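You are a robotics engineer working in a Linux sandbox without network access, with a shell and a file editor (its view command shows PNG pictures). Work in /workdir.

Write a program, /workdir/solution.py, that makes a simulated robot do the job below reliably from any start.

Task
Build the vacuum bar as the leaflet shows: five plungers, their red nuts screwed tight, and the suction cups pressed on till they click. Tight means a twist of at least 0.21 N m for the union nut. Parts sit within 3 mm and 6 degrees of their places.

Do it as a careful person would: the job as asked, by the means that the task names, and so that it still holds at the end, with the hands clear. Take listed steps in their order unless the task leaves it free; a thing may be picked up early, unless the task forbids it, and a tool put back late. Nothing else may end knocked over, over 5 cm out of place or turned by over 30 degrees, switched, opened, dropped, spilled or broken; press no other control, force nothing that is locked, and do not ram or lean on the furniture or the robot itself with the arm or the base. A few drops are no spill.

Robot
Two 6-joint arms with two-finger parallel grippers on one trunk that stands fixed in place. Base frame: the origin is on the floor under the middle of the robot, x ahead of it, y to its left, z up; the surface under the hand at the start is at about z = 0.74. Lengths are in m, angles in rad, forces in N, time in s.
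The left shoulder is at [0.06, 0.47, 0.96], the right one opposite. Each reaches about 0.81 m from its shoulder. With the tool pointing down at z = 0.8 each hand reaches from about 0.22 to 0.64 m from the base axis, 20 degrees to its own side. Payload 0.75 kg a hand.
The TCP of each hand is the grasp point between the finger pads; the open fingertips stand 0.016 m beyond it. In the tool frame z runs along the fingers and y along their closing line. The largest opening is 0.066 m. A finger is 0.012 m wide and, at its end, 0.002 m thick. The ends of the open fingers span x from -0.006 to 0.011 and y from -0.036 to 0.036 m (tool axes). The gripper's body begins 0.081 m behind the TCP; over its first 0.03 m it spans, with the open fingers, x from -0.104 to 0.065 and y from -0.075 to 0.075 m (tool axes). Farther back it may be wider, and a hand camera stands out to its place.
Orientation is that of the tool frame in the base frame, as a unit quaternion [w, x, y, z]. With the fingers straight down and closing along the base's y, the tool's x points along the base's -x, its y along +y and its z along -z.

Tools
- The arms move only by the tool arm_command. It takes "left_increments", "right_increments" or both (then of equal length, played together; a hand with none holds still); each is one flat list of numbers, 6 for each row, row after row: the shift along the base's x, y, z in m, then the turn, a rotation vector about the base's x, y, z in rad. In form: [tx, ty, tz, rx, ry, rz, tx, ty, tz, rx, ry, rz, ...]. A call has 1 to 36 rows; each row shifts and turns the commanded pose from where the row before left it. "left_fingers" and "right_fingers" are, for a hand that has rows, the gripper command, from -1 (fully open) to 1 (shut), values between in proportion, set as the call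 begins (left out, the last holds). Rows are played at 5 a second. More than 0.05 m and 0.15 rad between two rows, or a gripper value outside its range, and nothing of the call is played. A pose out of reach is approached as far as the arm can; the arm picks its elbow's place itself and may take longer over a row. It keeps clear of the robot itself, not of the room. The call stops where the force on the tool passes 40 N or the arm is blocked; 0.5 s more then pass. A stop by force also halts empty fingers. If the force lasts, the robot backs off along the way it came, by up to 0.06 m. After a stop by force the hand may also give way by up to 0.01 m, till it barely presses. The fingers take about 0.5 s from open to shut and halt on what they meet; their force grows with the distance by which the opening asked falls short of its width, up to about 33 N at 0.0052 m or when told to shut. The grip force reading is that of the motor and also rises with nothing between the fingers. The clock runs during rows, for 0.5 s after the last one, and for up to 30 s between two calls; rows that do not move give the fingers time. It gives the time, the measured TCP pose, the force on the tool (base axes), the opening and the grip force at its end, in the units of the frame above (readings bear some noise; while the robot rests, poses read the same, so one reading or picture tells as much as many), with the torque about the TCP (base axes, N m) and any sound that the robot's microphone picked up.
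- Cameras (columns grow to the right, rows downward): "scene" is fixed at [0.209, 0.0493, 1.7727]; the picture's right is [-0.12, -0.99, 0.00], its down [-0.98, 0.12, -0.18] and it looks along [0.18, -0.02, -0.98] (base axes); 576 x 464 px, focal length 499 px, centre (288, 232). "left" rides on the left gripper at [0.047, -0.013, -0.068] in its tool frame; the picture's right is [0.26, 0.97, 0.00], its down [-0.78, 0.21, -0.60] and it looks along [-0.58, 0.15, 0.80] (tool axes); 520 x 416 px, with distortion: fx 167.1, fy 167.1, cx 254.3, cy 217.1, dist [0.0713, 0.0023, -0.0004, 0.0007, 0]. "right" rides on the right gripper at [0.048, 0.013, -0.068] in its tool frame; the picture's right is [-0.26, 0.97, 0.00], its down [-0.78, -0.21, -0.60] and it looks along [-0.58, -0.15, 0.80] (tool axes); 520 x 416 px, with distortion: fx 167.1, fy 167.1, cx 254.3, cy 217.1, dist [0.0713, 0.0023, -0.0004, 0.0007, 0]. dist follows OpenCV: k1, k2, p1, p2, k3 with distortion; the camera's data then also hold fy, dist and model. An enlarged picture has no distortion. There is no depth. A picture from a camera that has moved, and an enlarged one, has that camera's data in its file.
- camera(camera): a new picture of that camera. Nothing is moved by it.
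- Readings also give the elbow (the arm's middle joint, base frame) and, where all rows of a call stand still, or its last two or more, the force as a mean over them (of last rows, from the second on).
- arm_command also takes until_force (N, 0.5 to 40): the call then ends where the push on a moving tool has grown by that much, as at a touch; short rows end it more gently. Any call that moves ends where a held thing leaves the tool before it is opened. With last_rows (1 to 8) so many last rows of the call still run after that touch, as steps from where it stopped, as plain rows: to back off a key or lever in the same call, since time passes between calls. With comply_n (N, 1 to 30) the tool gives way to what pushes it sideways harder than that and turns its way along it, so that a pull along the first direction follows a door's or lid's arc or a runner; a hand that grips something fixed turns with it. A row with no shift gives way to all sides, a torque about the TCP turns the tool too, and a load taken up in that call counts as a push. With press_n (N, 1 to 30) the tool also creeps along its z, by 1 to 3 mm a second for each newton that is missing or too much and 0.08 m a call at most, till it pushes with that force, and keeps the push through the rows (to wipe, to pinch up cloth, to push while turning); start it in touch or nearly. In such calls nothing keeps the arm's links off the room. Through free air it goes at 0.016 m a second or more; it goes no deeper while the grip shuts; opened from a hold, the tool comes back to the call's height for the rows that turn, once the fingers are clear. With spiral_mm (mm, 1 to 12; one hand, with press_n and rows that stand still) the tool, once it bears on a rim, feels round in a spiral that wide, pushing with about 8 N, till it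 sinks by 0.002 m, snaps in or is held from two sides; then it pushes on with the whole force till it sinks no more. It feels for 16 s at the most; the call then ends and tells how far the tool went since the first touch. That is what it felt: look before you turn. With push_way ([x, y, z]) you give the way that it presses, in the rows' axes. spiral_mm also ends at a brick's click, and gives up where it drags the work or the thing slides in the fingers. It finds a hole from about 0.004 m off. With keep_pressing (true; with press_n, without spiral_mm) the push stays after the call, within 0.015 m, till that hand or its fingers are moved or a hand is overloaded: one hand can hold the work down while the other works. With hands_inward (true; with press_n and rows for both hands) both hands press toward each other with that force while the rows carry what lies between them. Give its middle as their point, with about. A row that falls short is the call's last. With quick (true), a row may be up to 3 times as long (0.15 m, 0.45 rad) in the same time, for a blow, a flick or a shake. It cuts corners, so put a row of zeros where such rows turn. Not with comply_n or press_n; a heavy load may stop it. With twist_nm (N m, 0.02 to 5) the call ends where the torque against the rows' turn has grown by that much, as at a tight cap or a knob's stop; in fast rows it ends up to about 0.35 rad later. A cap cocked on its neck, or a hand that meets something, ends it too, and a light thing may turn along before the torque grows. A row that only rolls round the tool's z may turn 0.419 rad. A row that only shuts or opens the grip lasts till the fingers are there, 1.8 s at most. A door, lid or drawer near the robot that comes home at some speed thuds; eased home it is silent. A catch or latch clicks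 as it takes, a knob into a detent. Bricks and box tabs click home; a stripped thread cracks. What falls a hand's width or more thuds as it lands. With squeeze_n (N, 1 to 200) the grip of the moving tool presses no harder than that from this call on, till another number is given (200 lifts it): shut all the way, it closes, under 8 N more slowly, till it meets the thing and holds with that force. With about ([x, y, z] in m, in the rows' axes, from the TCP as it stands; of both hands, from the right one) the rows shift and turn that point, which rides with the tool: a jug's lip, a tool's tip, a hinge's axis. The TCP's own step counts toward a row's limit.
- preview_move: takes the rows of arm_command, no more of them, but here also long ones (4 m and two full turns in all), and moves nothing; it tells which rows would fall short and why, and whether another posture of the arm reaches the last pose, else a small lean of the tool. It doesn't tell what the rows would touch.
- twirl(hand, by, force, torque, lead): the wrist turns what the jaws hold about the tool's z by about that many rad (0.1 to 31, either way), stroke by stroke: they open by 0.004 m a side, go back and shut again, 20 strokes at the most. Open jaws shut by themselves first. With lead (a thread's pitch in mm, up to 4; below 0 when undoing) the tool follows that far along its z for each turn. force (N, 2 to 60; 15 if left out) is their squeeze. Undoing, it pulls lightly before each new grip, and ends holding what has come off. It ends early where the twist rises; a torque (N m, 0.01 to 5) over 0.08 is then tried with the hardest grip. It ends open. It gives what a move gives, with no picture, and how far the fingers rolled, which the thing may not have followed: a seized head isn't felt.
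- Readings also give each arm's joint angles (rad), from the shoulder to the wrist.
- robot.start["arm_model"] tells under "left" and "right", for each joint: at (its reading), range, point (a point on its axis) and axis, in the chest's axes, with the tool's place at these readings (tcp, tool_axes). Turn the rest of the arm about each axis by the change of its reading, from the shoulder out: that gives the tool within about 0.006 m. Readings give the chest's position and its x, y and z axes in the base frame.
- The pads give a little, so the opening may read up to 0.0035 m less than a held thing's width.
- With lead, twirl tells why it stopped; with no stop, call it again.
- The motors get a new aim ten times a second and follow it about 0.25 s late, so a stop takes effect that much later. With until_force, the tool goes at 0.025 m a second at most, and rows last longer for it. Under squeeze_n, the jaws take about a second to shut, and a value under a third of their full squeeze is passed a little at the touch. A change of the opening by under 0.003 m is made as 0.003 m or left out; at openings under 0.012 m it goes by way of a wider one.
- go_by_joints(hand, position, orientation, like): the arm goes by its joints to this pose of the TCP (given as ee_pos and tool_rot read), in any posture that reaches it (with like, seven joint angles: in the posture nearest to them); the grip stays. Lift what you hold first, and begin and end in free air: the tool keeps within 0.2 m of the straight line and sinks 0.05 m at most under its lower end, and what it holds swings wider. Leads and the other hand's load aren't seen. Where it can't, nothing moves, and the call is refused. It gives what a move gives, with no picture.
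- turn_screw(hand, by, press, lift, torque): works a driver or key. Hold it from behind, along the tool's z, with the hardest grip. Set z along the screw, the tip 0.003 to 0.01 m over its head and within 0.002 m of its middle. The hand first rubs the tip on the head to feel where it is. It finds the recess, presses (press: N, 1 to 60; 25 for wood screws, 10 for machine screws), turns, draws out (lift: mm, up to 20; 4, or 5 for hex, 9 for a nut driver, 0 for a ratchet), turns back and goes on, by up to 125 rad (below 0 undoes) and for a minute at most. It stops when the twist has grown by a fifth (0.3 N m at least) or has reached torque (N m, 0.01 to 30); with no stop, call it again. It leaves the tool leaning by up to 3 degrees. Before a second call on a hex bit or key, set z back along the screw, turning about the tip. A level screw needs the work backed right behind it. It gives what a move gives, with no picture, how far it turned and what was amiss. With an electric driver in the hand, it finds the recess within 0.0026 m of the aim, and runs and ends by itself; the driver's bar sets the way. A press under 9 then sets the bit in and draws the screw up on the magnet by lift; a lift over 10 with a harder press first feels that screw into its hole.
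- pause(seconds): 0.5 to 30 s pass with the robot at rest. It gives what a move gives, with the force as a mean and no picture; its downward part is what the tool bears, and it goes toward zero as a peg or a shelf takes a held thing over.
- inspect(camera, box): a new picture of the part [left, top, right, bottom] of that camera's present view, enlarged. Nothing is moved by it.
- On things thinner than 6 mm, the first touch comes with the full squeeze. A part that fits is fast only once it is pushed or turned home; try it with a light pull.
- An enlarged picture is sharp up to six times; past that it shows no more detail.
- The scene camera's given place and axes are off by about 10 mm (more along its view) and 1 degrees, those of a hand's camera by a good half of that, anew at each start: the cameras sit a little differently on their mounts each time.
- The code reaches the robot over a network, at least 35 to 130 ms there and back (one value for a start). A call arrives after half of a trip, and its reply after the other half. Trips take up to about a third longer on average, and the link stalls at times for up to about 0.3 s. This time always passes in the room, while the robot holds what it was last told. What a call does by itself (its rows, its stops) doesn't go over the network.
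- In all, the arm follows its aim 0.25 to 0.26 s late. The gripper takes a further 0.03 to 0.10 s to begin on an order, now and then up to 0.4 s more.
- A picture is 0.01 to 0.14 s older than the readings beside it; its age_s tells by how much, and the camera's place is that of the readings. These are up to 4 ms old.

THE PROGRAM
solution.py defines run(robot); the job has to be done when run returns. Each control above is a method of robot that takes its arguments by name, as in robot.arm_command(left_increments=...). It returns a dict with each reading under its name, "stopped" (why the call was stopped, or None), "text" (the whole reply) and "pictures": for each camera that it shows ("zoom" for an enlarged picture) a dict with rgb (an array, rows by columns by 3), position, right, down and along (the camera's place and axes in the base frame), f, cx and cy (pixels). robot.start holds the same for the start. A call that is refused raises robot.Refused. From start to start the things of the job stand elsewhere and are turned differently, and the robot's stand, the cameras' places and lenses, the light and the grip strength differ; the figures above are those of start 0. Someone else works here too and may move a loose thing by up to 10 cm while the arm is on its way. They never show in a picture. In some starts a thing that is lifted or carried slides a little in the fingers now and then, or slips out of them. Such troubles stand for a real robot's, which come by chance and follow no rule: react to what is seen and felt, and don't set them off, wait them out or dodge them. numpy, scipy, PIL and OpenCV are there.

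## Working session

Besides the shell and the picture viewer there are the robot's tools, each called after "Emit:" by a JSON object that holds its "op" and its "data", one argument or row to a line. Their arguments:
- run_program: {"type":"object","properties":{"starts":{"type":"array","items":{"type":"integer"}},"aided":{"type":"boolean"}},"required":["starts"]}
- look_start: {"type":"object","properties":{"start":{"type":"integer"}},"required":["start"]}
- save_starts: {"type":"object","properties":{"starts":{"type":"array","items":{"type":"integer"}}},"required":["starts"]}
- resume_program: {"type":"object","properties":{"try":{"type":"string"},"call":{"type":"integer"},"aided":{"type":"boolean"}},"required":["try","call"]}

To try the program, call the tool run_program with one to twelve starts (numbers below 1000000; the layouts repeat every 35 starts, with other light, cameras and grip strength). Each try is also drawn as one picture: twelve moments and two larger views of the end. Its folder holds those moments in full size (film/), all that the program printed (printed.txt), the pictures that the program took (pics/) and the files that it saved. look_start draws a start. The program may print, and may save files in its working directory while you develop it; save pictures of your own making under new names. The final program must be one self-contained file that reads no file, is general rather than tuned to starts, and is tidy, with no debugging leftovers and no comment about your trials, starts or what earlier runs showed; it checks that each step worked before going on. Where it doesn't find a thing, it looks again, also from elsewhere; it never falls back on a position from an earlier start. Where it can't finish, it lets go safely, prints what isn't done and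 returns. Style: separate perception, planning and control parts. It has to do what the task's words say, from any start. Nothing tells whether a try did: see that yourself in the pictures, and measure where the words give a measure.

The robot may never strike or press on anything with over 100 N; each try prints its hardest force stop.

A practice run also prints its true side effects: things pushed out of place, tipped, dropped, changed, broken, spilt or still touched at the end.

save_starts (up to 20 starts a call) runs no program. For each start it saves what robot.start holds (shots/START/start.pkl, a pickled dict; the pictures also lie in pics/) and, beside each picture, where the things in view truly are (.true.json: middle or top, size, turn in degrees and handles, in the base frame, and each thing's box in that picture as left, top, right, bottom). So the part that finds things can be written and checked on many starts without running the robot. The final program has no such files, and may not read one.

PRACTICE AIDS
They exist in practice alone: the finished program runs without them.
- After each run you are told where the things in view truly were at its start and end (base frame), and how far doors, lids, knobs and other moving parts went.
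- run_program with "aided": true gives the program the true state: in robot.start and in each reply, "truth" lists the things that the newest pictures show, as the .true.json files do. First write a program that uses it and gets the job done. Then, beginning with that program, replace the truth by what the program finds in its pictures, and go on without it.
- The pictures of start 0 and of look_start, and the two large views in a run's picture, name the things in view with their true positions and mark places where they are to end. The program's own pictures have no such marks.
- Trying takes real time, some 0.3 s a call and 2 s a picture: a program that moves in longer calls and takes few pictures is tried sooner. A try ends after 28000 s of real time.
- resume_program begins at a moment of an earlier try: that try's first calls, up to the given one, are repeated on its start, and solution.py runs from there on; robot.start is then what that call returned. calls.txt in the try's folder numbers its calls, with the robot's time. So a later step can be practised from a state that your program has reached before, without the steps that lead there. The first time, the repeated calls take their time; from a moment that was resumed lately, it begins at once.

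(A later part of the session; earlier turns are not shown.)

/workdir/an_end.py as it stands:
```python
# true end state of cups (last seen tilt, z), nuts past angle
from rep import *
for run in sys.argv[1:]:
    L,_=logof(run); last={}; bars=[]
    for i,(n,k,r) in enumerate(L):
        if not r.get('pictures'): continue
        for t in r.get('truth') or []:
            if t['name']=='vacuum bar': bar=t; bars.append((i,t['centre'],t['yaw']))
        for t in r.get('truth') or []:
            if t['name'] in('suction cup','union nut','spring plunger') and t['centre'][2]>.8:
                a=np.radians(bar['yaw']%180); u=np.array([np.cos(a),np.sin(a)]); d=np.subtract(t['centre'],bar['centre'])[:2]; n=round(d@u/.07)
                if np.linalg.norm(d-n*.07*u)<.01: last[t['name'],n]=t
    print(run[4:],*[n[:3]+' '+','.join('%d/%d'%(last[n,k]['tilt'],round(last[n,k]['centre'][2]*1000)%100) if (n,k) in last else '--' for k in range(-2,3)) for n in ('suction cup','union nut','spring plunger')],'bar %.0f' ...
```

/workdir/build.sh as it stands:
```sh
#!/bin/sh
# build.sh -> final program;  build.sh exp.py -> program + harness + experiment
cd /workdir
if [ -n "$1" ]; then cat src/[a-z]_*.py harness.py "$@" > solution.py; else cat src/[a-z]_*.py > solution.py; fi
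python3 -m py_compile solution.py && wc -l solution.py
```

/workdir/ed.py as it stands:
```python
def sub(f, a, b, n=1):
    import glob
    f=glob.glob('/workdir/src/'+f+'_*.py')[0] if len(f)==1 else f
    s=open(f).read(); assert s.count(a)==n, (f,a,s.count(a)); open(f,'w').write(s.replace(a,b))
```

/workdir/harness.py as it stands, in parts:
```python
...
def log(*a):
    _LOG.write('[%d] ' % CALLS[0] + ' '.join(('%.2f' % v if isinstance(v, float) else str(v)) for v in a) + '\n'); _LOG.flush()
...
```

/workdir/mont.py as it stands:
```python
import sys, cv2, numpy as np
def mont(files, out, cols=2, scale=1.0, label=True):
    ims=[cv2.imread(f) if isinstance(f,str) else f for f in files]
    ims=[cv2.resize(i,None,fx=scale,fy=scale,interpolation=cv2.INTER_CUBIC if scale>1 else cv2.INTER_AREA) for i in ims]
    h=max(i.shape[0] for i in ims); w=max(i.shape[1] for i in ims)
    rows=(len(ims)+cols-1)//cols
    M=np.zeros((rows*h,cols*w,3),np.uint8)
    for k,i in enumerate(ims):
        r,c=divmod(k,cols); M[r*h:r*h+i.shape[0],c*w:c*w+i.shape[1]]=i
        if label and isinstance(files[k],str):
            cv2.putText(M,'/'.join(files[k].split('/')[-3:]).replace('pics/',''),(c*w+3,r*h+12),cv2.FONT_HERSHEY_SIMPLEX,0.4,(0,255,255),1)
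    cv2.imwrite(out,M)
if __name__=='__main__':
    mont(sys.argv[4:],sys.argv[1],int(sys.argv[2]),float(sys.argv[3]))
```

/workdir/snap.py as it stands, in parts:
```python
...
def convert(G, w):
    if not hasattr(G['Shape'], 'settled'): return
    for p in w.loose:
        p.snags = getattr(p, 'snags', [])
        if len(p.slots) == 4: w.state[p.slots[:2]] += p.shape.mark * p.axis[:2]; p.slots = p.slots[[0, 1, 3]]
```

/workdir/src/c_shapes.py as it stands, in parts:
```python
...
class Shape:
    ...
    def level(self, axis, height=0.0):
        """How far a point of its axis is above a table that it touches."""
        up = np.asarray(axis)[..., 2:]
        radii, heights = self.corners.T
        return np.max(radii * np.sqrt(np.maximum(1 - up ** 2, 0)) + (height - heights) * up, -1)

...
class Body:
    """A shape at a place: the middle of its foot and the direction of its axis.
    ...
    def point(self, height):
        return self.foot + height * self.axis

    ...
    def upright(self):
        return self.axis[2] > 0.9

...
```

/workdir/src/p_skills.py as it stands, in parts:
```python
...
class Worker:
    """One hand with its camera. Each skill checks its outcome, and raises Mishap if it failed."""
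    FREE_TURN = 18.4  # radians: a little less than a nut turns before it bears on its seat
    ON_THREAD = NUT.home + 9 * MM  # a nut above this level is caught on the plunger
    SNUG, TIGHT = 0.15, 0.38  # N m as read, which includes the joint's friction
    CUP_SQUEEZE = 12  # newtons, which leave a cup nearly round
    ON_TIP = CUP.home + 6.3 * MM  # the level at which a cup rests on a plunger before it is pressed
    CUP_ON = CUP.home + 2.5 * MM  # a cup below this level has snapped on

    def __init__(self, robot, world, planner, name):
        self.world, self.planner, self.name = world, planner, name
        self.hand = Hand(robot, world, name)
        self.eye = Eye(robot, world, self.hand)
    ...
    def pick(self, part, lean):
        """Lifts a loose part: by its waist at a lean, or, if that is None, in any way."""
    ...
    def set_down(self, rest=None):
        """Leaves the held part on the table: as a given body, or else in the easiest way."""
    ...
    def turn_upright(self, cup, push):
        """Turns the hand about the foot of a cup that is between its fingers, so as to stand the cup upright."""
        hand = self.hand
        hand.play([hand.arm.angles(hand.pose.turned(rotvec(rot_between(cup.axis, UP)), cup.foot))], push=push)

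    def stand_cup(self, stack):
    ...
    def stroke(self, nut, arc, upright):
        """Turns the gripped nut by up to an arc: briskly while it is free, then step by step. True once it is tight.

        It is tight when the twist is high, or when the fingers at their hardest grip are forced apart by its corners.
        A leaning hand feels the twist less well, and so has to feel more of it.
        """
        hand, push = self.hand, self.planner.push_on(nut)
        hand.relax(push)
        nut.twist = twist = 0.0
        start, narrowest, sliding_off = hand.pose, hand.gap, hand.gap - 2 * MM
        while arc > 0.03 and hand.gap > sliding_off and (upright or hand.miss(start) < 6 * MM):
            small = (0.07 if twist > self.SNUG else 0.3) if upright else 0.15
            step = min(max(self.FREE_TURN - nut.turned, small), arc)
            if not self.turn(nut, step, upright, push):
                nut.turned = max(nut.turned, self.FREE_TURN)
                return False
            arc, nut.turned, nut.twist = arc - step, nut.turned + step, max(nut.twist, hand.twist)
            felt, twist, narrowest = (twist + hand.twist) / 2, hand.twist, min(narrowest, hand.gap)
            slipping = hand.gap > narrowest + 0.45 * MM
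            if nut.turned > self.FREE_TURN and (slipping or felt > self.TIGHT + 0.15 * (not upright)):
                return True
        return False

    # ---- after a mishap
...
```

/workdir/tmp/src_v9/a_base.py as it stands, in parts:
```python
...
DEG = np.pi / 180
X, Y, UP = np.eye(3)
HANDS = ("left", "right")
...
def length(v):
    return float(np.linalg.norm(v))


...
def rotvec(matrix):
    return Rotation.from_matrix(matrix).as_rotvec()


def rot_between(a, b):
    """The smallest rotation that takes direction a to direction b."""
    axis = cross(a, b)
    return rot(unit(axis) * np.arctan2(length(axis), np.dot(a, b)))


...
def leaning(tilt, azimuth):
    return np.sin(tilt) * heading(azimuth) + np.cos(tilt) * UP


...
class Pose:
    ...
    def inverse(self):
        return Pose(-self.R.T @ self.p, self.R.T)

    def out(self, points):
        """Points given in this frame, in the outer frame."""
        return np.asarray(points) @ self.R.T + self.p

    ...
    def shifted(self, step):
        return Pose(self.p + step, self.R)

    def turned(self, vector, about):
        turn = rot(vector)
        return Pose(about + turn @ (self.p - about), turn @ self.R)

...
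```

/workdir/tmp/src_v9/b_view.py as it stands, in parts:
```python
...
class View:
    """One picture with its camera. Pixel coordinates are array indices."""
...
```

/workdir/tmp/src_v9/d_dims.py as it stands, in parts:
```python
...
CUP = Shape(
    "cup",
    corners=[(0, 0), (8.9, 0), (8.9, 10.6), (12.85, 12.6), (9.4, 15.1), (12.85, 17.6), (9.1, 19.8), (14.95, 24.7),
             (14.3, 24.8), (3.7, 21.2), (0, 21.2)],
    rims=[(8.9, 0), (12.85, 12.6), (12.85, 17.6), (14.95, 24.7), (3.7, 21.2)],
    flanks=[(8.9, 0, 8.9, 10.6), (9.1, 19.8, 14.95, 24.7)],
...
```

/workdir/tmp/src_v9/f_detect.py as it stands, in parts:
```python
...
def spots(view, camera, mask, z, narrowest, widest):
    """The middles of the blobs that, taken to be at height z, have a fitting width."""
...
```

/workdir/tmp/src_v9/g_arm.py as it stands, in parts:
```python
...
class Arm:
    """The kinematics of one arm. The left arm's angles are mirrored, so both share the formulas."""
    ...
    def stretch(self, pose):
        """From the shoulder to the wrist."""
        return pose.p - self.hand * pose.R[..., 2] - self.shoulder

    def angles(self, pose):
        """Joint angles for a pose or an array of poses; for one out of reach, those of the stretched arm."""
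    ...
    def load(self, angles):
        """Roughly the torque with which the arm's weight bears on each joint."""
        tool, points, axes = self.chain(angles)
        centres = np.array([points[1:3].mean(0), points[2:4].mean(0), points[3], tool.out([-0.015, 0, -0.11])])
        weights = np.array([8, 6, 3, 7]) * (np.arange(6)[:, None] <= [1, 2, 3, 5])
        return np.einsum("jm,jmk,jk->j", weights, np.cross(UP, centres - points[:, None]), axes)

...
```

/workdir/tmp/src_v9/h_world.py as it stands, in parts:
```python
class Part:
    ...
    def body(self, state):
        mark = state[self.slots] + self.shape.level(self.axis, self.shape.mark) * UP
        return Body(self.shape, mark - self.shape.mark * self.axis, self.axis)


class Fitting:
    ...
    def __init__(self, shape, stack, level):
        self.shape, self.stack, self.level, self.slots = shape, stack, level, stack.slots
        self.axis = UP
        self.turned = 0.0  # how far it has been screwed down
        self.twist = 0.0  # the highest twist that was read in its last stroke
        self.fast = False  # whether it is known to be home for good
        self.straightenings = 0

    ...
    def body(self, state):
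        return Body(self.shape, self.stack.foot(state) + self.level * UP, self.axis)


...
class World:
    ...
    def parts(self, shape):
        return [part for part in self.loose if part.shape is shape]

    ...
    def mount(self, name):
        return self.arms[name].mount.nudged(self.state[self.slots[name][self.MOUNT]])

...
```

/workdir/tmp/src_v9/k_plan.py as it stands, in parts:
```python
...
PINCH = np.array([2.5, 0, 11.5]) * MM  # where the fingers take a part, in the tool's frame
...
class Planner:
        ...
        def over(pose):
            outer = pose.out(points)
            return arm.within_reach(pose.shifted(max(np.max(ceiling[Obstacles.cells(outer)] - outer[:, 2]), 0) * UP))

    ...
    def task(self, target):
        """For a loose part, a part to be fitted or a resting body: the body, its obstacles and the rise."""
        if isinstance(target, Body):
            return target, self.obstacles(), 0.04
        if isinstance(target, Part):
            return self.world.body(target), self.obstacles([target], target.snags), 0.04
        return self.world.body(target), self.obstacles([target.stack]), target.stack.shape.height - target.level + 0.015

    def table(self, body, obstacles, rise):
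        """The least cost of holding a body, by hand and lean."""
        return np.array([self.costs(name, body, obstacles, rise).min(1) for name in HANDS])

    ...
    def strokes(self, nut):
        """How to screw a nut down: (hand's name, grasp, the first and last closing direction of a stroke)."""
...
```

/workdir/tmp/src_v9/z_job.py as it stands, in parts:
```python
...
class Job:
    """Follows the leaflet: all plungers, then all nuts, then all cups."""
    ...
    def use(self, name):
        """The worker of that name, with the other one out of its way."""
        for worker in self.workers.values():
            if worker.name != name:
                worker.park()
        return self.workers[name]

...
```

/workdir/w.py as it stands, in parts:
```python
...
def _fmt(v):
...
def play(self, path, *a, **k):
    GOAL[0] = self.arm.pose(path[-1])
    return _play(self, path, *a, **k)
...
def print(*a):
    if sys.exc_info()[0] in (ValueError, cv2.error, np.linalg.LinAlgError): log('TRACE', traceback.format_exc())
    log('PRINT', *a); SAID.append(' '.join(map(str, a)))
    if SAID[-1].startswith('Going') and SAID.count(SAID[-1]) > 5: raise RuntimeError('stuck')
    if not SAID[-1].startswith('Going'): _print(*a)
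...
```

View /workdir/tmp/m.png

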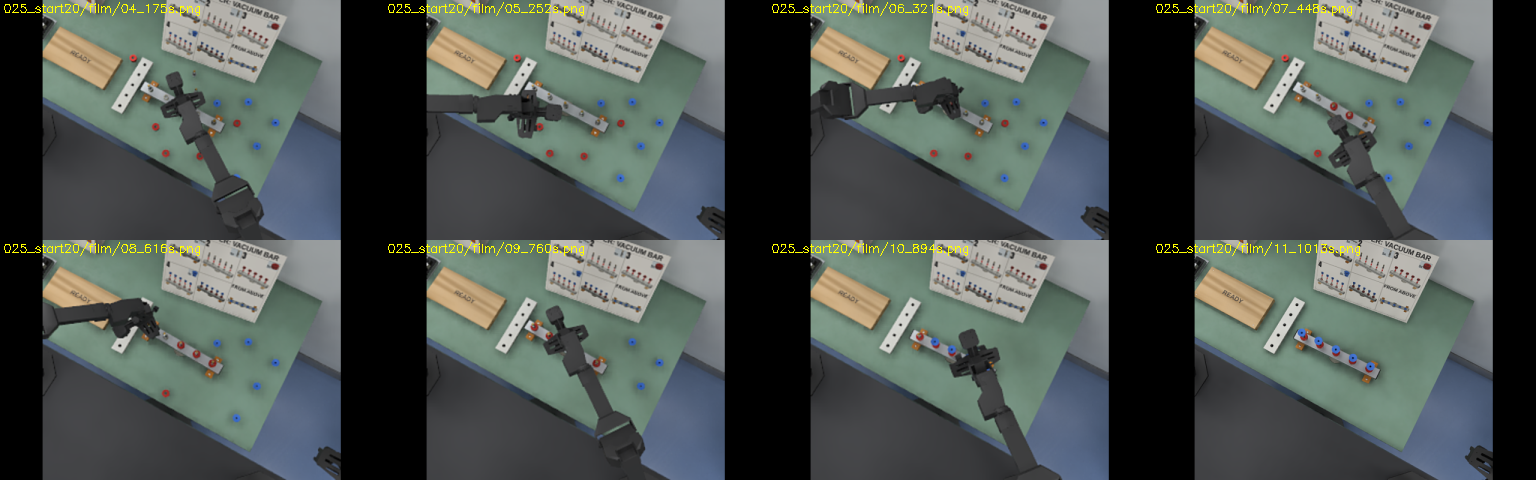

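```bash
cd /workdir; P=runs/025_start20/pics; python3 mont.py tmp/m.png 5 0.6 $(for n in 655 664 666 668 670 673 678 680 682 685 687 688 689 690 691 693 698 703 708 710 713 718 720 723 727; do ls $P/${n}_*.png; done); for i in 668 670 673 678 680 682 685 687; do cat $P/${i}_*.json | cut -c1-150; echo; done; sed -n '600,660p' runs/025_start20/calls.txt | awk '{printf "%s:%s:%s ", $1,$2,substr($4,1,3)}'
```

```text
{"position": [0.3779, 0.0414, 0.928], "right": [-0.6117, 0.7611, 0.216], "down": [0.4396, 0.1, 0.8926], "along": [0.6577, 0.641, -0.3957], "f": 379.2,

{"position": [0.3754, 0.0419, 0.9181], "right": [-0.6109, 0.7616, 0.216], "down": [0.4404, 0.1004, 0.8922], "along": [0.6579, 0.6402, -0.3967], "f": 4

{"position": [0.3744, 0.0422, 0.9141], "right": [-0.6145, 0.7594, 0.214], "down": [0.4386, 0.1033, 0.8928], "along": [0.6559, 0.6423, -0.3965], "f": 4

{"position": [0.3731, 0.0406, 0.9078], "right": [-0.6105, 0.7638, 0.2098], "down": [0.4443, 0.111, 0.889], "along": [0.6557, 0.6359, -0.407], "f": 388

{"position": [0.3753, 0.0446, 0.9227], "right": [-0.6156, 0.7673, 0.1795], "down": [0.5099, 0.2143, 0.8331], "along": [0.6008, 0.6044, -0.5232], "f": 

{"position": [0.3603, 0.0274, 0.9278], "right": [-0.6158, 0.7745, 0.1451], "down": [0.5789, 0.3197, 0.7501], "along": [0.5346, 0.5459, -0.6452], "f": 

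{"position": [0.36, 0.0272, 0.9251], "right": [-0.6189, 0.7722, 0.1441], "down": [0.5808, 0.3263, 0.7458], "along": [0.5289, 0.5452, -0.6505], "f": 43

{"position": [0.3511, 0.0147, 0.9729], "right": [-0.6199, 0.7716, 0.1429], "down": [0.5827, 0.3307, 0.7423], "along": [0.5255, 0.5435, -0.6547], "f": 

600:842.8:ins 601:845.3:arm 602:849.5:arm 603:849.6:cam 604:849.8:ins 605:850.9:ins 606:853.3:arm 607:853.5:ins 608:854.6:arm 609:855.4:arm 610:858.4:arm 611:861.1:arm 612:861.1:ins 613:864.5:arm 614:864.6:ins 615:867.4:arm 616:867.5:ins 617:869.2:arm 618:869.2:ins 619:871.6:arm 620:872.6:arm 621:872.7:ins 622:874.1:arm 623:875.0:arm 624:875.8:arm 625:876.6:arm 626:876.7:ins 627:878.6:arm 628:878.7:ins 629:880.3:arm 630:880.4:ins 631:881.6:arm 632:883.0:arm 633:883.1:ins 634:884.8:arm 635:884.9:cam 636:885.0:ins 637:885.7:ins 638:885.9:ins 639:886.4:ins 640:888.0:arm 641:888.1:cam 642:888.2:ins 643:888.9:ins 644:894.1:arm 645:894.2:cam 646:894.3:ins 647:895.0:ins 648:895.2:ins 649:899.2:arm 650:899.3:cam 651:899.4:ins 652:899.8:ins 653:900.6:ins 654:903.7:arm 655:903.8:cam 656:904.0:ins 657:904.2:ins 658:909.7:arm 659:914.8:arm 660:914.9:ins 
```

View /workdir/tmp/m.png

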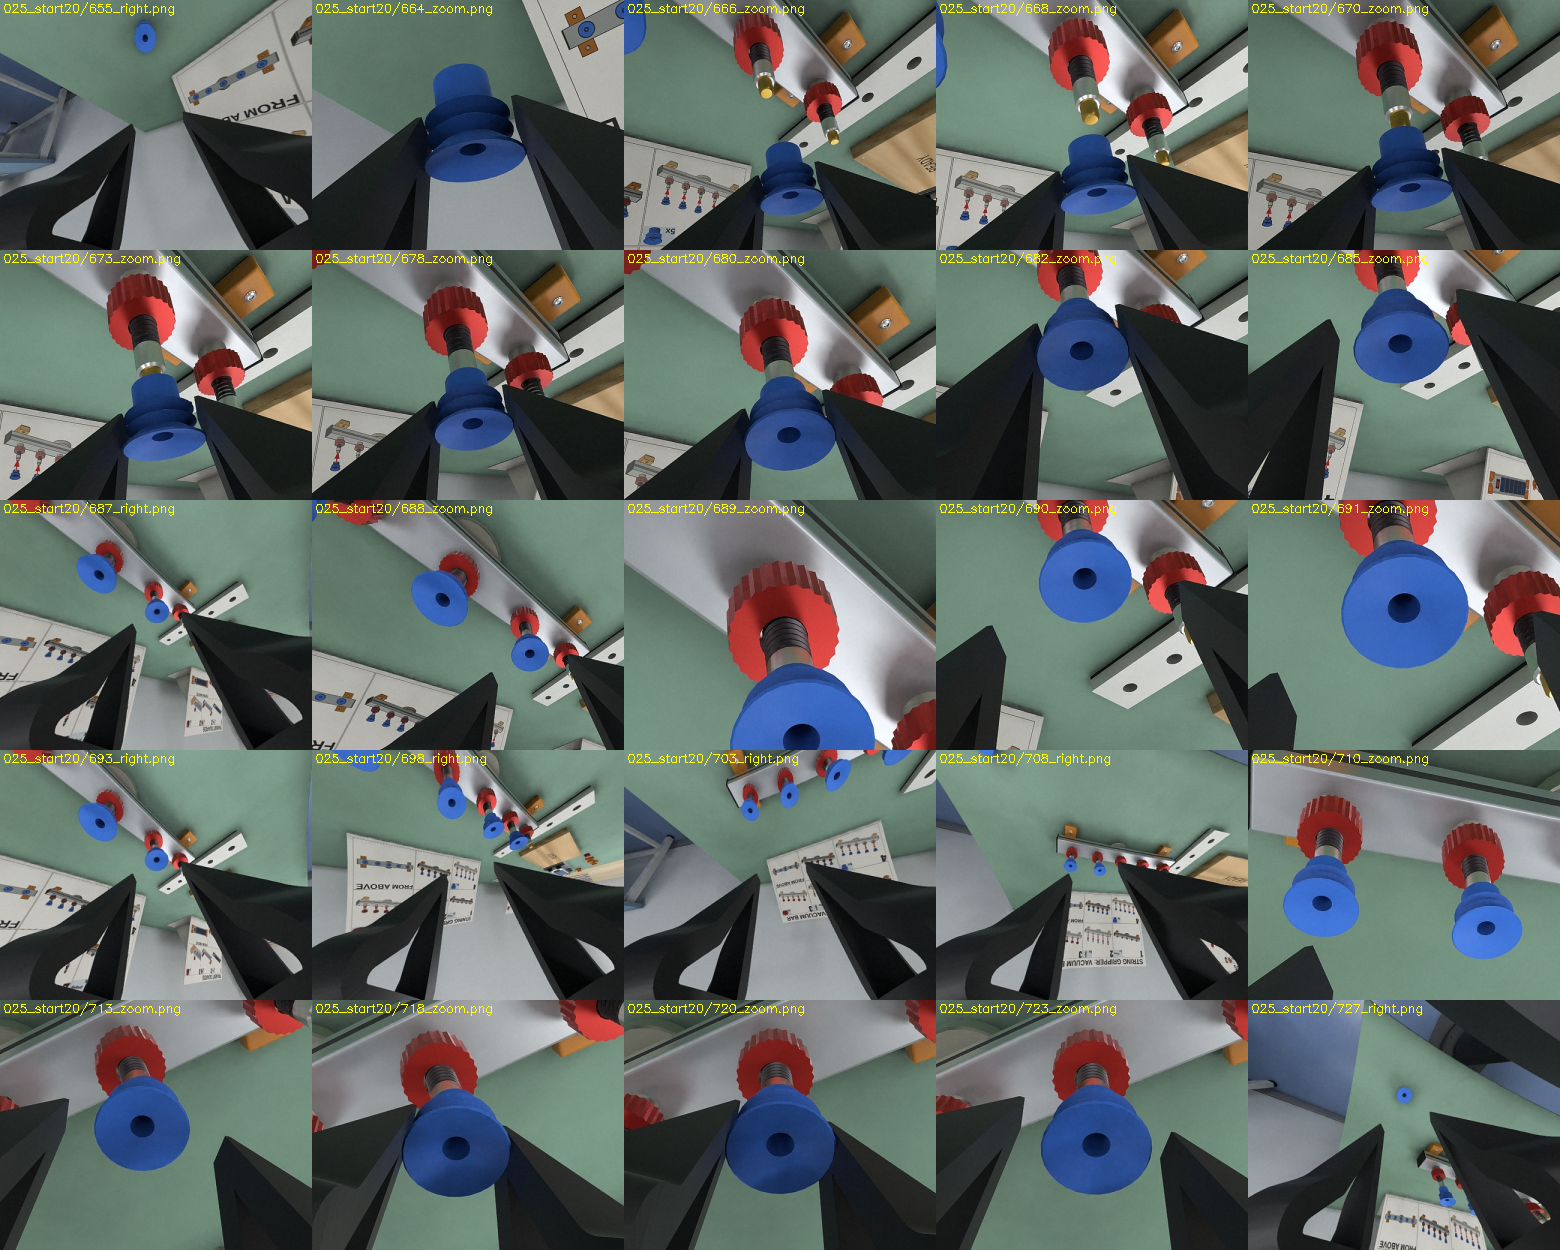

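```bash
cd /workdir; cat src/g_arm.py; cat > tmp/t62.py <<'EOF'
exec(open('/workdir/offline.py').read())
import json,glob
from PIL import Image
def show(run,logrun,name,ns):
    L=load(logrun); arm=Arm(L[0][2],name)
    print(run,'reach',arm.reach,'limits',arm.limits.T.round(2).tolist())
    for n in ns:
        f=glob.glob('/workdir/runs/%s/pics/%d_*.png'%(run,n))[0]; d=json.load(open(f[:-4]+'.json')); d['rgb']=np.array(Image.open(f).convert('RGB'))
        T=View(d).read_pose@arm.mount.inverse(); q=arm.angles(T)
        print(n,'q',q.round(2),'span %.1f'%(length(arm.stretch(T))*1000),'pinch',(T.out(PINCH)*1000).round(),'tilt %.0f'%(np.arccos(-T.R[2,2])/DEG))
show('025_start20','026_start20','right',[668,670,673,678,680,682,685])
show('025_start31','026_start31','left',[529,534,537,539,541,543,549])
EOF
./py tmp/t62.py; head -c 1500 offline.py
```

```text
# ======================================================================
# Estimation: the arms and the world
# ======================================================================

class Arm:
    """The kinematics of one arm. The left arm's angles are mirrored, so both share the formulas."""
    JOINTS = [0, 1, 3, 4, 5, 6]
    STIFFNESS = np.array([60, 300, 230, 105, 40, 10])  # N m / rad
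    USUAL = np.array([-0.6, 0.2, 1.5, 0, 1.2, 0])  # the middle of the postures that it works in

    def __init__(self, start, name):
        model = start["arm_model"][name]
        _, shoulder, elbow, _, wrist, _ = np.array(model["point"])[self.JOINTS]
        self.shoulder = shoulder + start["chest position"]
        self.upper, self.fore = length(elbow - shoulder), length(wrist - elbow)
        self.hand = length(model["tcp"] - wrist)
        self.bend = np.arctan2(np.dot(cross(UP, elbow - shoulder), model["axis"][1]),
                               elbow[2] - shoulder[2]) - model["at"][1]
        self.side = 1 if name == "left" else -1
        self.mirror = np.array([-self.side, 1, 1, -self.side, 1, -self.side])
        self.limits = np.array(model["range"])[self.JOINTS]
        self.reach = self.upper + self.fore - 14 * MM  # of the wrist, with the elbow still bent
        tool = Pose(np.add(model["tcp"], start["chest position"]),
                    Rotation.from_matrix(np.transpose(model["tool_axes"])).as_matrix())
        self.wide_view = View(start["pictures"][name])
        self.mount = tool.inverse() @ self.wide_view.read_pose

    def chain(self, angles):
        """The tool's pose, and a point on each joint's axis with that axis."""
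        swing = about_z(angles[0])
        elbow = self.shoulder + self.upper * swing @ about_y(angles[1] + self.bend)[:, 2]
        forearm = swing @ about_y(angles[1] + angles[2]) @ about_z(angles[3])
        wrist = elbow + self.fore * forearm[:, 2]
        tool = forearm @ about_y(angles[4]) @ about_z(angles[5])
        points = np.array([self.shoulder, self.shoulder, elbow, wrist, wrist, wrist])
        axes = np.array([UP, swing[:, 1], swing[:, 1], forearm[:, 2], forearm[:, 1], tool[:, 2]])
        return Pose(wrist + self.hand * tool[:, 2], tool), points, axes

    def pose(self, angles):
        return self.chain(angles)[0]

    def stretch(self, pose):
        """From the shoulder to the wrist."""
        return pose.p - self.hand * pose.R[..., 2] - self.shoulder

    def angles(self, pose):
        """Joint angles for a pose or an array of poses; for one out of reach, those of the stretched arm."""
        x, y, z = np.moveaxis(self.stretch(pose), -1, 0)
        span = np.clip(np.sqrt(x * x + y * y + z * z), 0.05, self.upper + self.fore - 1e-4)
        at_shoulder = np.arccos((span ** 2 + self.upper ** 2 - self.fore ** 2) / (2 * span * self.upper))
        at_wrist = np.arccos((span ** 2 + self.fore ** 2 - self.upper ** 2) / (2 * span * self.fore))
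        swing, slope = np.arctan2(y, x), np.arctan2(np.hypot(x, y), z)
        lift = slope - at_shoulder - self.bend
        hand = np.swapaxes(about_z(swing) @ about_y(slope + at_wrist), -1, -2) @ pose.R
        return np.stack([swing, lift, slope + at_wrist - lift, np.arctan2(hand[..., 1, 2], hand[..., 0, 2]),
                         np.arccos(np.clip(hand[..., 2, 2], -1, 1)), np.arctan2(hand[..., 2, 1], -hand[..., 2, 0])], -1)

    def within_reach(self, pose, spare=8 * MM):
        """The pose, drawn level toward the shoulder if the arm has too little length to spare for it."""
        stretch = self.stretch(pose)
        excess = length(stretch[:2]) - np.sqrt((self.upper + self.fore - spare) ** 2 - stretch[2] ** 2)
        return pose.shifted(-unit(stretch * [1, 1, 0]) * max(excess, 0))

    def strain(self, angles, force):
        """How far the aim of each joint has to lie beyond its angle for the tool to push with a force."""
        tool, points, axes = self.chain(angles)
        return np.cross(axes, tool.p - points) @ force / self.STIFFNESS

    def load(self, angles):
        """Roughly the torque with which the arm's weight bears on each joint."""
        tool, points, axes = self.chain(angles)
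        centres = np.array([points[1:3].mean(0), points[2:4].mean(0), points[3], tool.out([-0.015, 0, -0.11])])
        weights = np.array([8, 6, 3, 7]) * (np.arange(6)[:, None] <= [1, 2, 3, 5])
        return np.einsum("jm,jmk,jk->j", weights, np.cross(UP, centres - points[:, None]), axes)

    def influences(self, angles):
        """What the error of each joint's reading grows with: a constant, the load and the angle."""
        return np.array([np.ones(6), self.load(angles), angles - self.USUAL])


025_start20 reach 0.5918939733020617 limits [[-3.05, -1.82, 0.03, -3.05, -1.83, -3.05], [3.05, 1.22, 3.11, 3.05, 2.2, 3.05]]
668 q [0.98 0.91 0.77 0.04 0.91 0.08] span 580.7 pinch [434.  98. 883.] tilt 32
670 q [0.98 0.91 0.8  0.04 0.88 0.09] span 578.2 pinch [431.  99. 873.] tilt 32
673 q [0.98 0.91 0.81 0.04 0.86 0.09] span 577.4 pinch [430.  99. 869.] tilt 32
678 q [0.99 0.92 0.83 0.04 0.86 0.09] span 576.0 pinch [428.  97. 861.] tilt 31
680 q [0.98 1.09 0.43 0.05 1.21 0.07] span 601.7 pinch [425.  97. 866.] tilt 23
682 q [0.98 1.08 0.44 0.07 1.37 0.07] span 601.3 pinch [403.  74. 861.] tilt 15
685 q [0.98 1.08 0.44 0.07 1.37 0.06] span 601.5 pinch [402.  73. 858.] tilt 15
025_start31 reach 0.5918419438234463 limits [[-3.05, -1.82, 0.03, -3.05, -1.83, -3.05], [3.05, 1.22, 3.11, 3.05, 2.2, 3.05]]
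529 q [-0.66  1.12  0.8  -0.08  0.47  0.09] span 578.3 pinch [622.  21. 777.] tilt 43
534 q [-0.67  0.97  0.67 -0.04  0.76  0.04] span 588.9 pinch [622.  17. 904.] tilt 43
537 q [-1.07  0.81  0.96  0.72  1.2  -1.53] span 562.5 pinch [457.   5. 902.] tilt 41
539 q [-1.07  0.85  1.    0.73  1.15 -1.59] span 557.8 pinch [457.   5. 869.] tilt 40
541 q [-1.07  0.86  1.01  0.74  1.13 -1.61] span 556.4 pinch [457.   6. 861.] tilt 40
543 q [-1.08  0.88  1.04  0.76  1.1  -1.64] span 553.0 pinch [454.   7. 843.] tilt 40
549 q [-1.31  0.92  1.24  0.89  0.79 -1.71] span 524.7 pinch [323. -74. 766.] tilt 40
exec(open('/workdir/dev.py').read())
import os
def load(run):
    L=[]; f=open(f'/workdir/runs/{run}/log.pkl','rb')
    while True:
        try: L.append(pickle.load(f))
        except EOFError: break
    return L
class Replay:
    """gives back logged pictures"""
    def __init__(s,run):
        s.run=run; s.L=load(run); s.start=s.L[0][2]
        files=sorted(glob.glob(f'/workdir/runs/{run}/pics/*.png'),key=lambda p:int(os.path.basename(p).split('_')[0])); files=[p for p in files if not os.path.basename(p).startswith('000')]
        idx=[i for i,l in enumerate(s.L) if i and l[2].get('pictures')]
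        s.files=dict(zip(idx,files)); assert len(idx)==len(files),(len(idx),len(files))
    def view(s,i):
        p=dict(list(s.L[i][2]['pictures'].values())[0]); p['rgb']=cv2.imread(s.files[i])[...,::-1]; return View(p)
    def reply(s,i):
        while 'left_ee_pos' not in s.L[i][2]: i-=1
        return s.L[i][2]
```

```bash
cd /workdir; cat > tmp/e63.py <<'EOF'
from ed import sub
sub('p', '''        """Turns the hand about the foot of a cup that is between its fingers, so as to stand the cup upright."""
        hand = self.hand
        hand.play([hand.arm.angles(hand.pose.turned(rotvec(rot_between(cup.axis, UP)), cup.foot))], push=push)
''', '''        """Stands a gripped cup upright: the hand turns about its foot, or, short of reach, only draws its lip over."""
        hand = self.hand
        pose, lip = hand.pose.turned(rotvec(rot_between(cup.axis, UP)), cup.foot), cup.point(CUP.height)
        if length(hand.arm.stretch(pose)) > hand.arm.reach:
            pose = hand.pose.shifted(cup.foot + CUP.height * UP - lip)
        hand.play([hand.arm.angles(pose)], push=push)
''')
sub('p', '''    SNUG, TIGHT = 0.15, 0.38  #''', '''    SNUG, FIRM, TIGHT = 0.15, 0.26, 0.38  #''')
sub('p', '''        A leaning hand feels the twist less well, and so has to feel more of it.
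''', '''        A leaning hand feels the twist less well, and so has to feel more of it. Where the fingers are forced apart
        without a firm twist being read, that has to happen in three strokes.
''')
sub('p', '''(not upright)):
                return True
''', '''(not upright)):
                nut.slips += 1
                return nut.twist > self.FIRM or nut.slips > 2
''')
sub('h', '''        self.fast = False  # whether''', '''        self.slips = 0  # how many strokes it has brought to an end
        self.fast = False  # whether''')
EOF
./py tmp/e63.py; cat > x_perch.py <<'EOF'
# ---------------- experiment: perch two cups on their lips after the survey ----------------
TODO = [2]
def perch(job, part):
    world, planner = job.world, job.planner
    for tilt in (80.5, 120):
        obstacles, half = planner.obstacles(), CUP.height / 2
        rests = [Body(CUP, spot + CUP.level(axis, half) * UP - half * axis, axis) for spot in planner.spots(obstacles)[::2]
                 for axis in [leaning(tilt * DEG, a * DEG) for a in range(0, 360, 30)]]
        now = planner.table(*planner.task(part))
        ways = np.array([now + planner.table(rest, obstacles, 0.04) for rest in rests])
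        rest, hand, lean = np.unravel_index(ways.argmin(), ways.shape)
        log('PERCH', tilt, ways.min(), _fmt(rests[rest]))
        worker = job.use(HANDS[hand])
        worker.pick(part, planner.LEANS[lean])
        worker.set_down(rests[rest])
        part = world.loose[-1]
    world.loose.remove(part)
_step4 = Job.step
def step(self):
    if not self.survey and TODO[0] and self.world.bar_known:
        TODO[0] -= 1
        cups = [p for p in self.world.parts(CUP) if self.world.body(p).upright]
        perch(self, min(cups, key=lambda p: self.planner.table(*self.planner.task(p)).min()))
        return True
    return _step4(self)
Job.step = step
EOF
python3 lint.py | grep -v "unused local\|attr?"; awk 'length>120' src/*.py; ./build.sh w.py x_perch.py
```

```text
never used run
2716 solution.py
```

Emit:
{"op": "run_program", "data": {
  "starts": [20,22,26,29],
  "aided": true
}}

```text
start 20: the program ran to its end; ended at 1140 s after 759 calls; force stops 0; side effects: none; picture: runs/027_start20/film.png
truly, at the start (base frame, m): vacuum bar middle [0.429, 0.026, 0.773], turned -90.0 degrees; spring plunger middle [0.572, 0.223, 0.769], turned 97.0 degrees; spring plunger middle [0.579, 0.051, 0.769], turned -36.0 degrees; spring plunger middle [0.285, 0.004, 0.769], turned -37.0 degrees; spring plunger middle [0.523, -0.03, 0.769], turned -149.0 degrees; spring plunger middle [0.516, 0.009, 0.769], turned -87.0 degrees; union nut middle [0.522, 0.314, 0.747], turned -138.0 degrees; suction cup middle [0.554, -0.33, 0.752], turned -101.0 degrees; union nut middle [0.239, -0.005, 0.747], turned 5.0 degrees; suction cup middle [0.579, -0.197, 0.752], turned 28.0 degrees; union nut middle [0.481, -0.197, 0.747], turned -114.0 degrees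; suction cup middle [0.513, -0.089, 0.752], turned 62.0 degrees; union nut middle [0.312, 0.083, 0.747], turned 153.0 degrees; suction cup middle [0.287, -0.291, 0.752], turned -136.0 degrees; union nut middle [0.294, -0.129, 0.747], turned -109.0 degrees; suction cup middle [0.434, -0.306, 0.752], turned -49.0 degrees
truly, at the end (base frame, m): vacuum bar middle [0.427, 0.028, 0.773], turned -91.0 degrees; spring plunger middle [0.428, 0.168, 0.819], turned -171.0 degrees; spring plunger middle [0.427, -0.042, 0.819], turned -7.0 degrees; spring plunger middle [0.426, -0.112, 0.819], turned -155.0 degrees; union nut middle [0.427, 0.028, 0.807], turned -134.0 degrees; suction cup middle [0.427, 0.028, 0.853], turned -31.0 degrees; union nut middle [0.429, 0.168, 0.807], turned -72.0 degrees; suction cup middle [0.428, 0.098, 0.852], turned -2.0 degrees; union nut middle [0.427, -0.042, 0.807], turned -152.0 degrees; suction cup middle [0.427, -0.042, 0.853], turned 43.0 degrees; union nut middle [0.428, 0.098, 0.807], turned 159.0 degrees; suction cup middle [0.426, -0.112, 0.853], turned -110.0 degrees; union nut middle [0.426, -0.112, 0.807], turned -137.0 degrees; suction cup middle [0.428, 0.168, 0.853], turned 43.0 degrees; plunger holder middle [0.418, 0.253, 0.748], turned -90.0 degrees
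The nut on socket 3 is tight; the twist read up to 0.43 N m.
The nut on socket 2 is tight; the twist read up to 0.49 N m.
The nut on socket 4 is tight; the twist read up to 0.47 N m.
The nut on socket 1 is tight; the twist read up to 0.49 N m.
The nut on socket 5 is tight; the twist read up to 0.42 N m.
Done: all plungers are in, their nuts tight and their cups on.
8 mishaps

start 22: the program ran to its end; ended at 1736 s after 1209 calls; force stops 0; side effects: none; picture: runs/027_start22/film.png
truly, at the start (base frame, m): vacuum bar middle [0.53, 0.084, 0.773], turned -88.0 degrees; spring plunger middle [0.734, 0.304, 0.769], turned -174.0 degrees; spring plunger middle [0.514, 0.302, 0.769], turned -131.0 degrees; spring plunger middle [0.373, 0.137, 0.769], turned 134.0 degrees; spring plunger middle [0.394, 0.417, 0.769], turned 86.0 degrees; spring plunger middle [0.421, 0.102, 0.769], turned -9.0 degrees; union nut middle [0.711, 0.24, 0.747], turned 178.0 degrees; suction cup middle [0.405, 0.003, 0.752], turned -134.0 degrees; union nut middle [0.43, -0.063, 0.747], turned -5.0 degrees; suction cup middle [0.553, -0.146, 0.752], turned -164.0 degrees; union nut middle [0.366, -0.222, 0.747], turned -3.0 degrees; suction cup middle [0.566, -0.206, 0.752], turned -169.0 degrees; union nut middle [0.622, 0.16, 0.747], turned -81.0 degrees; suction cup middle [0.347, -0.038, 0.752], turned 64.0 degrees; union nut middle [0.455, -0.136, 0.747], turned 34.0 degrees; suction cup middle [0.479, -0.246, 0.752], turned 47.0 degrees
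truly, at the end (base frame, m): vacuum bar middle [0.525, 0.087, 0.773], turned -87.0 degrees; spring plunger middle [0.53, 0.017, 0.819], turned 149.0 degrees; spring plunger middle [0.517, 0.226, 0.819], turned -121.0 degrees; spring plunger middle [0.526, 0.087, 0.819], turned 115.0 degrees; spring plunger middle [0.533, -0.053, 0.819], turned -29.0 degrees; union nut middle [0.525, 0.087, 0.807], turned 111.0 degrees; suction cup middle [0.521, 0.156, 0.853], turned -124.0 degrees; union nut middle [0.521, 0.157, 0.807], turned -26.0 degrees; suction cup middle [0.533, -0.053, 0.853], turned -179.0 degrees; union nut middle [0.534, -0.053, 0.807], turned 61.0 degrees; suction cup middle [0.53, 0.017, 0.853], turned 117.0 degrees; union nut middle [0.517, 0.226, 0.807], turned -103.0 degrees; suction cup middle [0.526, 0.087, 0.855], turned 122.0 degrees; union nut middle [0.529, 0.017, 0.807], turned 114.0 degrees; suction cup middle [0.517, 0.226, 0.853], turned 102.0 degrees; plunger holder middle [0.518, 0.353, 0.748], turned -90.0 degrees
The nut on socket 2 is tight; the twist read up to 0.13 N m.
The nut on socket 1 is tight; the twist read up to 0.34 N m.
The nut on socket 4 is tight; the twist read up to 0.45 N m.
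The nut on socket 3 is tight; the twist read up to 0.20 N m.
The nut on socket 5 is tight; the twist read up to 0.47 N m.
Done: all plungers are in, their nuts tight and their cups on.
8 mishaps

start 26: the program ran to its end; ended at 1134 s after 756 calls; force stops 0; side effects: none; picture: runs/027_start26/film.png
truly, at the start (base frame, m): vacuum bar middle [0.427, 0.095, 0.773], turned -87.0 degrees; spring plunger middle [0.335, 0.175, 0.769], turned -168.0 degrees; spring plunger middle [0.606, 0.341, 0.769], turned -150.0 degrees; spring plunger middle [0.512, 0.244, 0.769], turned 62.0 degrees; spring plunger middle [0.395, 0.342, 0.769], turned 129.0 degrees; spring plunger middle [0.539, 0.343, 0.769], turned 44.0 degrees; union nut middle [0.262, 0.28, 0.747], turned 10.0 degrees; suction cup middle [0.598, -0.109, 0.752], turned 57.0 degrees; union nut middle [0.34, 0.324, 0.747], turned 63.0 degrees; suction cup middle [0.481, -0.152, 0.752], turned -93.0 degrees; union nut middle [0.372, -0.166, 0.747], turned 151.0 degrees; suction cup middle [0.34, -0.001, 0.752], turned 0.0 degrees; union nut middle [0.242, 0.004, 0.747], turned -165.0 degrees; suction cup middle [0.333, 0.055, 0.752], turned -142.0 degrees; union nut middle [0.566, 0.144, 0.747], turned -13.0 degrees; suction cup middle [0.587, 0.089, 0.752], turned -95.0 degrees
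truly, at the end (base frame, m): vacuum bar middle [0.425, 0.098, 0.773], turned -88.0 degrees; spring plunger middle [0.429, -0.041, 0.819], turned 119.0 degrees; spring plunger middle [0.422, 0.169, 0.819], turned -118.0 degrees; spring plunger middle [0.424, 0.099, 0.819], turned 41.0 degrees; spring plunger middle [0.426, 0.029, 0.819], turned 52.0 degrees; spring plunger middle [0.42, 0.238, 0.819], turned 22.0 degrees; union nut middle [0.421, 0.238, 0.807], turned -16.0 degrees; suction cup middle [0.427, 0.029, 0.853], turned 76.0 degrees; union nut middle [0.423, 0.168, 0.807], turned 8.0 degrees; suction cup middle [0.424, 0.099, 0.852], turned 161.0 degrees; union nut middle [0.429, -0.041, 0.807], turned 131.0 degrees; suction cup middle [0.42, 0.238, 0.852], turned 80.0 degrees; union nut middle [0.425, 0.098, 0.807], turned 150.0 degrees; suction cup middle [0.429, -0.041, 0.852], turned 116.0 degrees; union nut middle [0.427, 0.029, 0.807], turned -42.0 degrees; suction cup middle [0.422, 0.169, 0.852], turned -89.0 degrees
The nut on socket 2 is tight; the twist read up to 0.46 N m.
The nut on socket 1 is tight; the twist read up to 0.43 N m.
The nut on socket 3 is tight; the twist read up to 0.50 N m.
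The nut on socket 4 is tight; the twist read up to 0.46 N m.
The nut on socket 5 is tight; the twist read up to 0.57 N m.
Done: all plungers are in, their nuts tight and their cups on.
8 mishaps

start 29: the program ran to its end; ended at 1323 s after 914 calls; force stops 0; side effects: none; picture: runs/027_start29/film.png
truly, at the start (base frame, m): vacuum bar middle [0.472, 0.077, 0.773], turned -91.0 degrees; spring plunger middle [0.395, 0.041, 0.769], turned -111.0 degrees; spring plunger middle [0.302, 0.324, 0.769], turned 101.0 degrees; spring plunger middle [0.408, 0.299, 0.769], turned 157.0 degrees; spring plunger middle [0.627, 0.048, 0.769], turned 37.0 degrees; spring plunger middle [0.619, 0.294, 0.769], turned 55.0 degrees; union nut middle [0.338, 0.035, 0.747], turned 29.0 degrees; suction cup middle [0.34, -0.099, 0.752], turned -41.0 degrees; union nut middle [0.631, 0.237, 0.747], turned -149.0 degrees; suction cup middle [0.402, -0.158, 0.752], turned 71.0 degrees; union nut middle [0.582, 0.183, 0.747], turned 2.0 degrees; suction cup middle [0.574, -0.086, 0.752], turned 151.0 degrees; union nut middle [0.328, -0.172, 0.747], turned -102.0 degrees; suction cup middle [0.321, -0.034, 0.752], turned -34.0 degrees; union nut middle [0.333, 0.162, 0.747], turned -62.0 degrees; suction cup middle [0.459, -0.19, 0.752], turned -42.0 degrees
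truly, at the end (base frame, m): vacuum bar middle [0.469, 0.08, 0.773], turned -93.0 degrees; spring plunger middle [0.466, 0.01, 0.819], turned -118.0 degrees; spring plunger middle [0.475, 0.219, 0.819], turned 90.0 degrees; spring plunger middle [0.473, 0.149, 0.819], turned 120.0 degrees; spring plunger middle [0.462, -0.06, 0.819], turned 37.0 degrees; spring plunger middle [0.469, 0.08, 0.819], turned 34.0 degrees; union nut middle [0.475, 0.22, 0.807], turned 45.0 degrees; suction cup middle [0.475, 0.219, 0.853], turned -82.0 degrees; union nut middle [0.466, 0.01, 0.807], turned 149.0 degrees; suction cup middle [0.462, -0.06, 0.853], turned 67.0 degrees; union nut middle [0.469, 0.08, 0.807], turned -80.0 degrees; suction cup middle [0.469, 0.08, 0.853], turned 136.0 degrees; union nut middle [0.462, -0.06, 0.807], turned -160.0 degrees; suction cup middle [0.473, 0.15, 0.853], turned 131.0 degrees; union nut middle [0.472, 0.15, 0.807], turned -63.0 degrees; suction cup middle [0.466, 0.01, 0.853], turned -71.0 degrees
The nut on socket 2 is tight; the twist read up to 0.31 N m.
The nut on socket 1 is tight; the twist read up to 0.44 N m.
The nut on socket 3 is tight; the twist read up to 0.48 N m.
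The nut on socket 4 is tight; the twist read up to 0.42 N m.
The nut on socket 5 is tight; the twist read up to 0.42 N m.
Done: all plungers are in, their nuts tight and their cups on.
8 mishaps
```

```bash
cd /workdir; rm -f runs/027_*/state_*.pkl; grep -h "PRINT Going\|PERCH\|adopt.*cup" runs/027_*/out.txt | cut -c1-150 | grep -v "57.3\])" | head -60; timeout 500 python3 an_nut2.py 027_start22 2>&1 | cut -c1-170; python3 an_end.py 027_start20 027_start22 027_start26 027_start29
```

```text
[61] PERCH 80.50 6.65 Body(cup,[328.0 160.2 750.0],[-0.0 -56.5 9.5])
[78] PERCH 120 2.11 Body(cup,[258.6 113.3 764.5],[24.8 -43.0 -28.6])
[97] PRINT Going on after: a cup isn't where it was
[98] PERCH 80.50 6.80 Body(cup,[401.8 -244.0 749.7],[56.5 0.0 9.5])
[103]  r.adopt(.) -> None Body(cup,[239.9 126.9 749.7],[35.7 -43.8 9.5]) 0.57
[118] PERCH 120 2.77 Body(cup,[439.3 -312.0 764.3],[49.6 0.0 -28.6])
[136] PRINT Going on after: a cup isn't where it was
[139] r.adopt(.) -> None Body(cup,[422.4 -315.0 750.2],[56.2 -5.9 9.5]) 0.69
[64] PERCH 80.50 6.49 Body(cup,[375.9 -166.6 750.1],[28.3 48.9 9.5])
[81] PERCH 120 2.21 Body(cup,[411.3 -232.0 764.9],[49.6 0.0 -28.6])
[99] PRINT Going on after: a cup isn't where it was
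[100] PERCH 80.50 6.85 Body(cup,[369.8 -156.0 749.7],[56.5 0.0 9.5])
[120] PERCH 120 2.34 Body(cup,[469.4 -203.3 764.8],[-24.8 43.0 -28.6])
[124]  r.adopt(.) -> None Body(cup,[397.9 -227.7 750.4],[56.3 4.4 9.5]) 0.48
[139] PRINT Going on after: a cup isn't where it was
[143] r.adopt(.) -> None Body(cup,[478.1 -212.5 751.2],[-30.5 47.6 9.5]) 0.69
[57] PERCH 80.50 6.47 Body(cup,[287.9 -120.6 750.7],[28.3 48.9 9.5])
[75] PERCH 120 2.23 Body(cup,[297.4 -49.3 765.8],[-24.8 43.0 -28.6])
[93] PRINT Going on after: a cup isn't where it was
[94] PERCH 80.50 7.63 Body(cup,[283.4 -113.9 751.2],[48.9 -28.3 9.5])
[114] PERCH 120 2.17 Body(cup,[282.7 -53.4 765.3],[43.0 24.8 -28.6])
[131] PRINT Going on after: a cup isn't where it was
[135] r.adopt(.) -> None Body(cup,[351.0 -39.6 750.6],[-28.9 -48.6 9.5]) 0.70
[136] r.adopt(.) -> None Body(cup,[302.2 -65.5 750.6],[-32.6 46.2 9.5]) 0.72
[72] PERCH 80.50 6.85 Body(cup,[384.1 236.6 750.5],[-28.3 -48.9 9.5])
[89] PERCH 120 1.58 Body(cup,[341.3 -37.4 764.9],[-43.0 24.8 -28.6])
[106] PRINT Going on after: a cup isn't where it was
[107] PERCH 80.50 6.96 Body(cup,[445.9 -235.4 750.3],[28.3 -48.9 9.5])
[124] PERCH 120 5.83 Body(cup,[332.7 -38.6 764.8],[43.0 -24.8 -28.6])
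[129]  r.adopt(.) -> None Body(cup,[352.6 -48.7 750.4],[-50.4 25.6 9.5]) 0.79
[144] PRINT Going on after: a cup isn't where it was
[715] l.adopt(.) -> None Body(cup,[368.3 -58.2 768.4],[-34.6 20.0 -41.1]) 0.63
027_start22
   1 l lean 24 past 18.0 moved [-5.  1.] -2,0 -4,1 2,0 | 0.00 0.13
   0 r lean 24 past 17.0 moved [ 7. -4.] -2,0 4,-5 2,1 2,0 | -0.05 0.02 0.34
   3 l lean 0 past 16.0 moved [-4.  3.] -2,2 | 0.08 0.29 0.36 0.45
   2 l lean 20 past 18.0 moved [-1.  2.]  | -0.01 0.20
   4 l lean 0 past 19.0 moved [-3.  1.] -4,0 6,1 -4,-1 | -0.01 0.07 0.43 0.47
start20 suc 1/53,1/53,1/53,1/52,1/53 uni 0/7,0/7,0/7,0/7,0/7 spr 0/19,0/19,0/19,0/19,0/19 bar 3
start22 suc 0/53,2/53,1/55,0/53,0/53 uni 0/7,0/7,0/7,0/7,0/7 spr 0/19,0/19,0/19,0/19,0/19 bar 6
start26 suc 1/52,2/53,1/52,0/52,0/52 uni 0/7,0/7,0/7,0/7,0/7 spr 0/19,0/19,0/19,0/19,0/19 bar 4
start29 suc 0/53,1/53,2/53,1/53,1/53 uni 0/7,0/7,0/7,0/7,0/7 spr 0/19,0/19,0/19,0/19,0/19 bar 4
```

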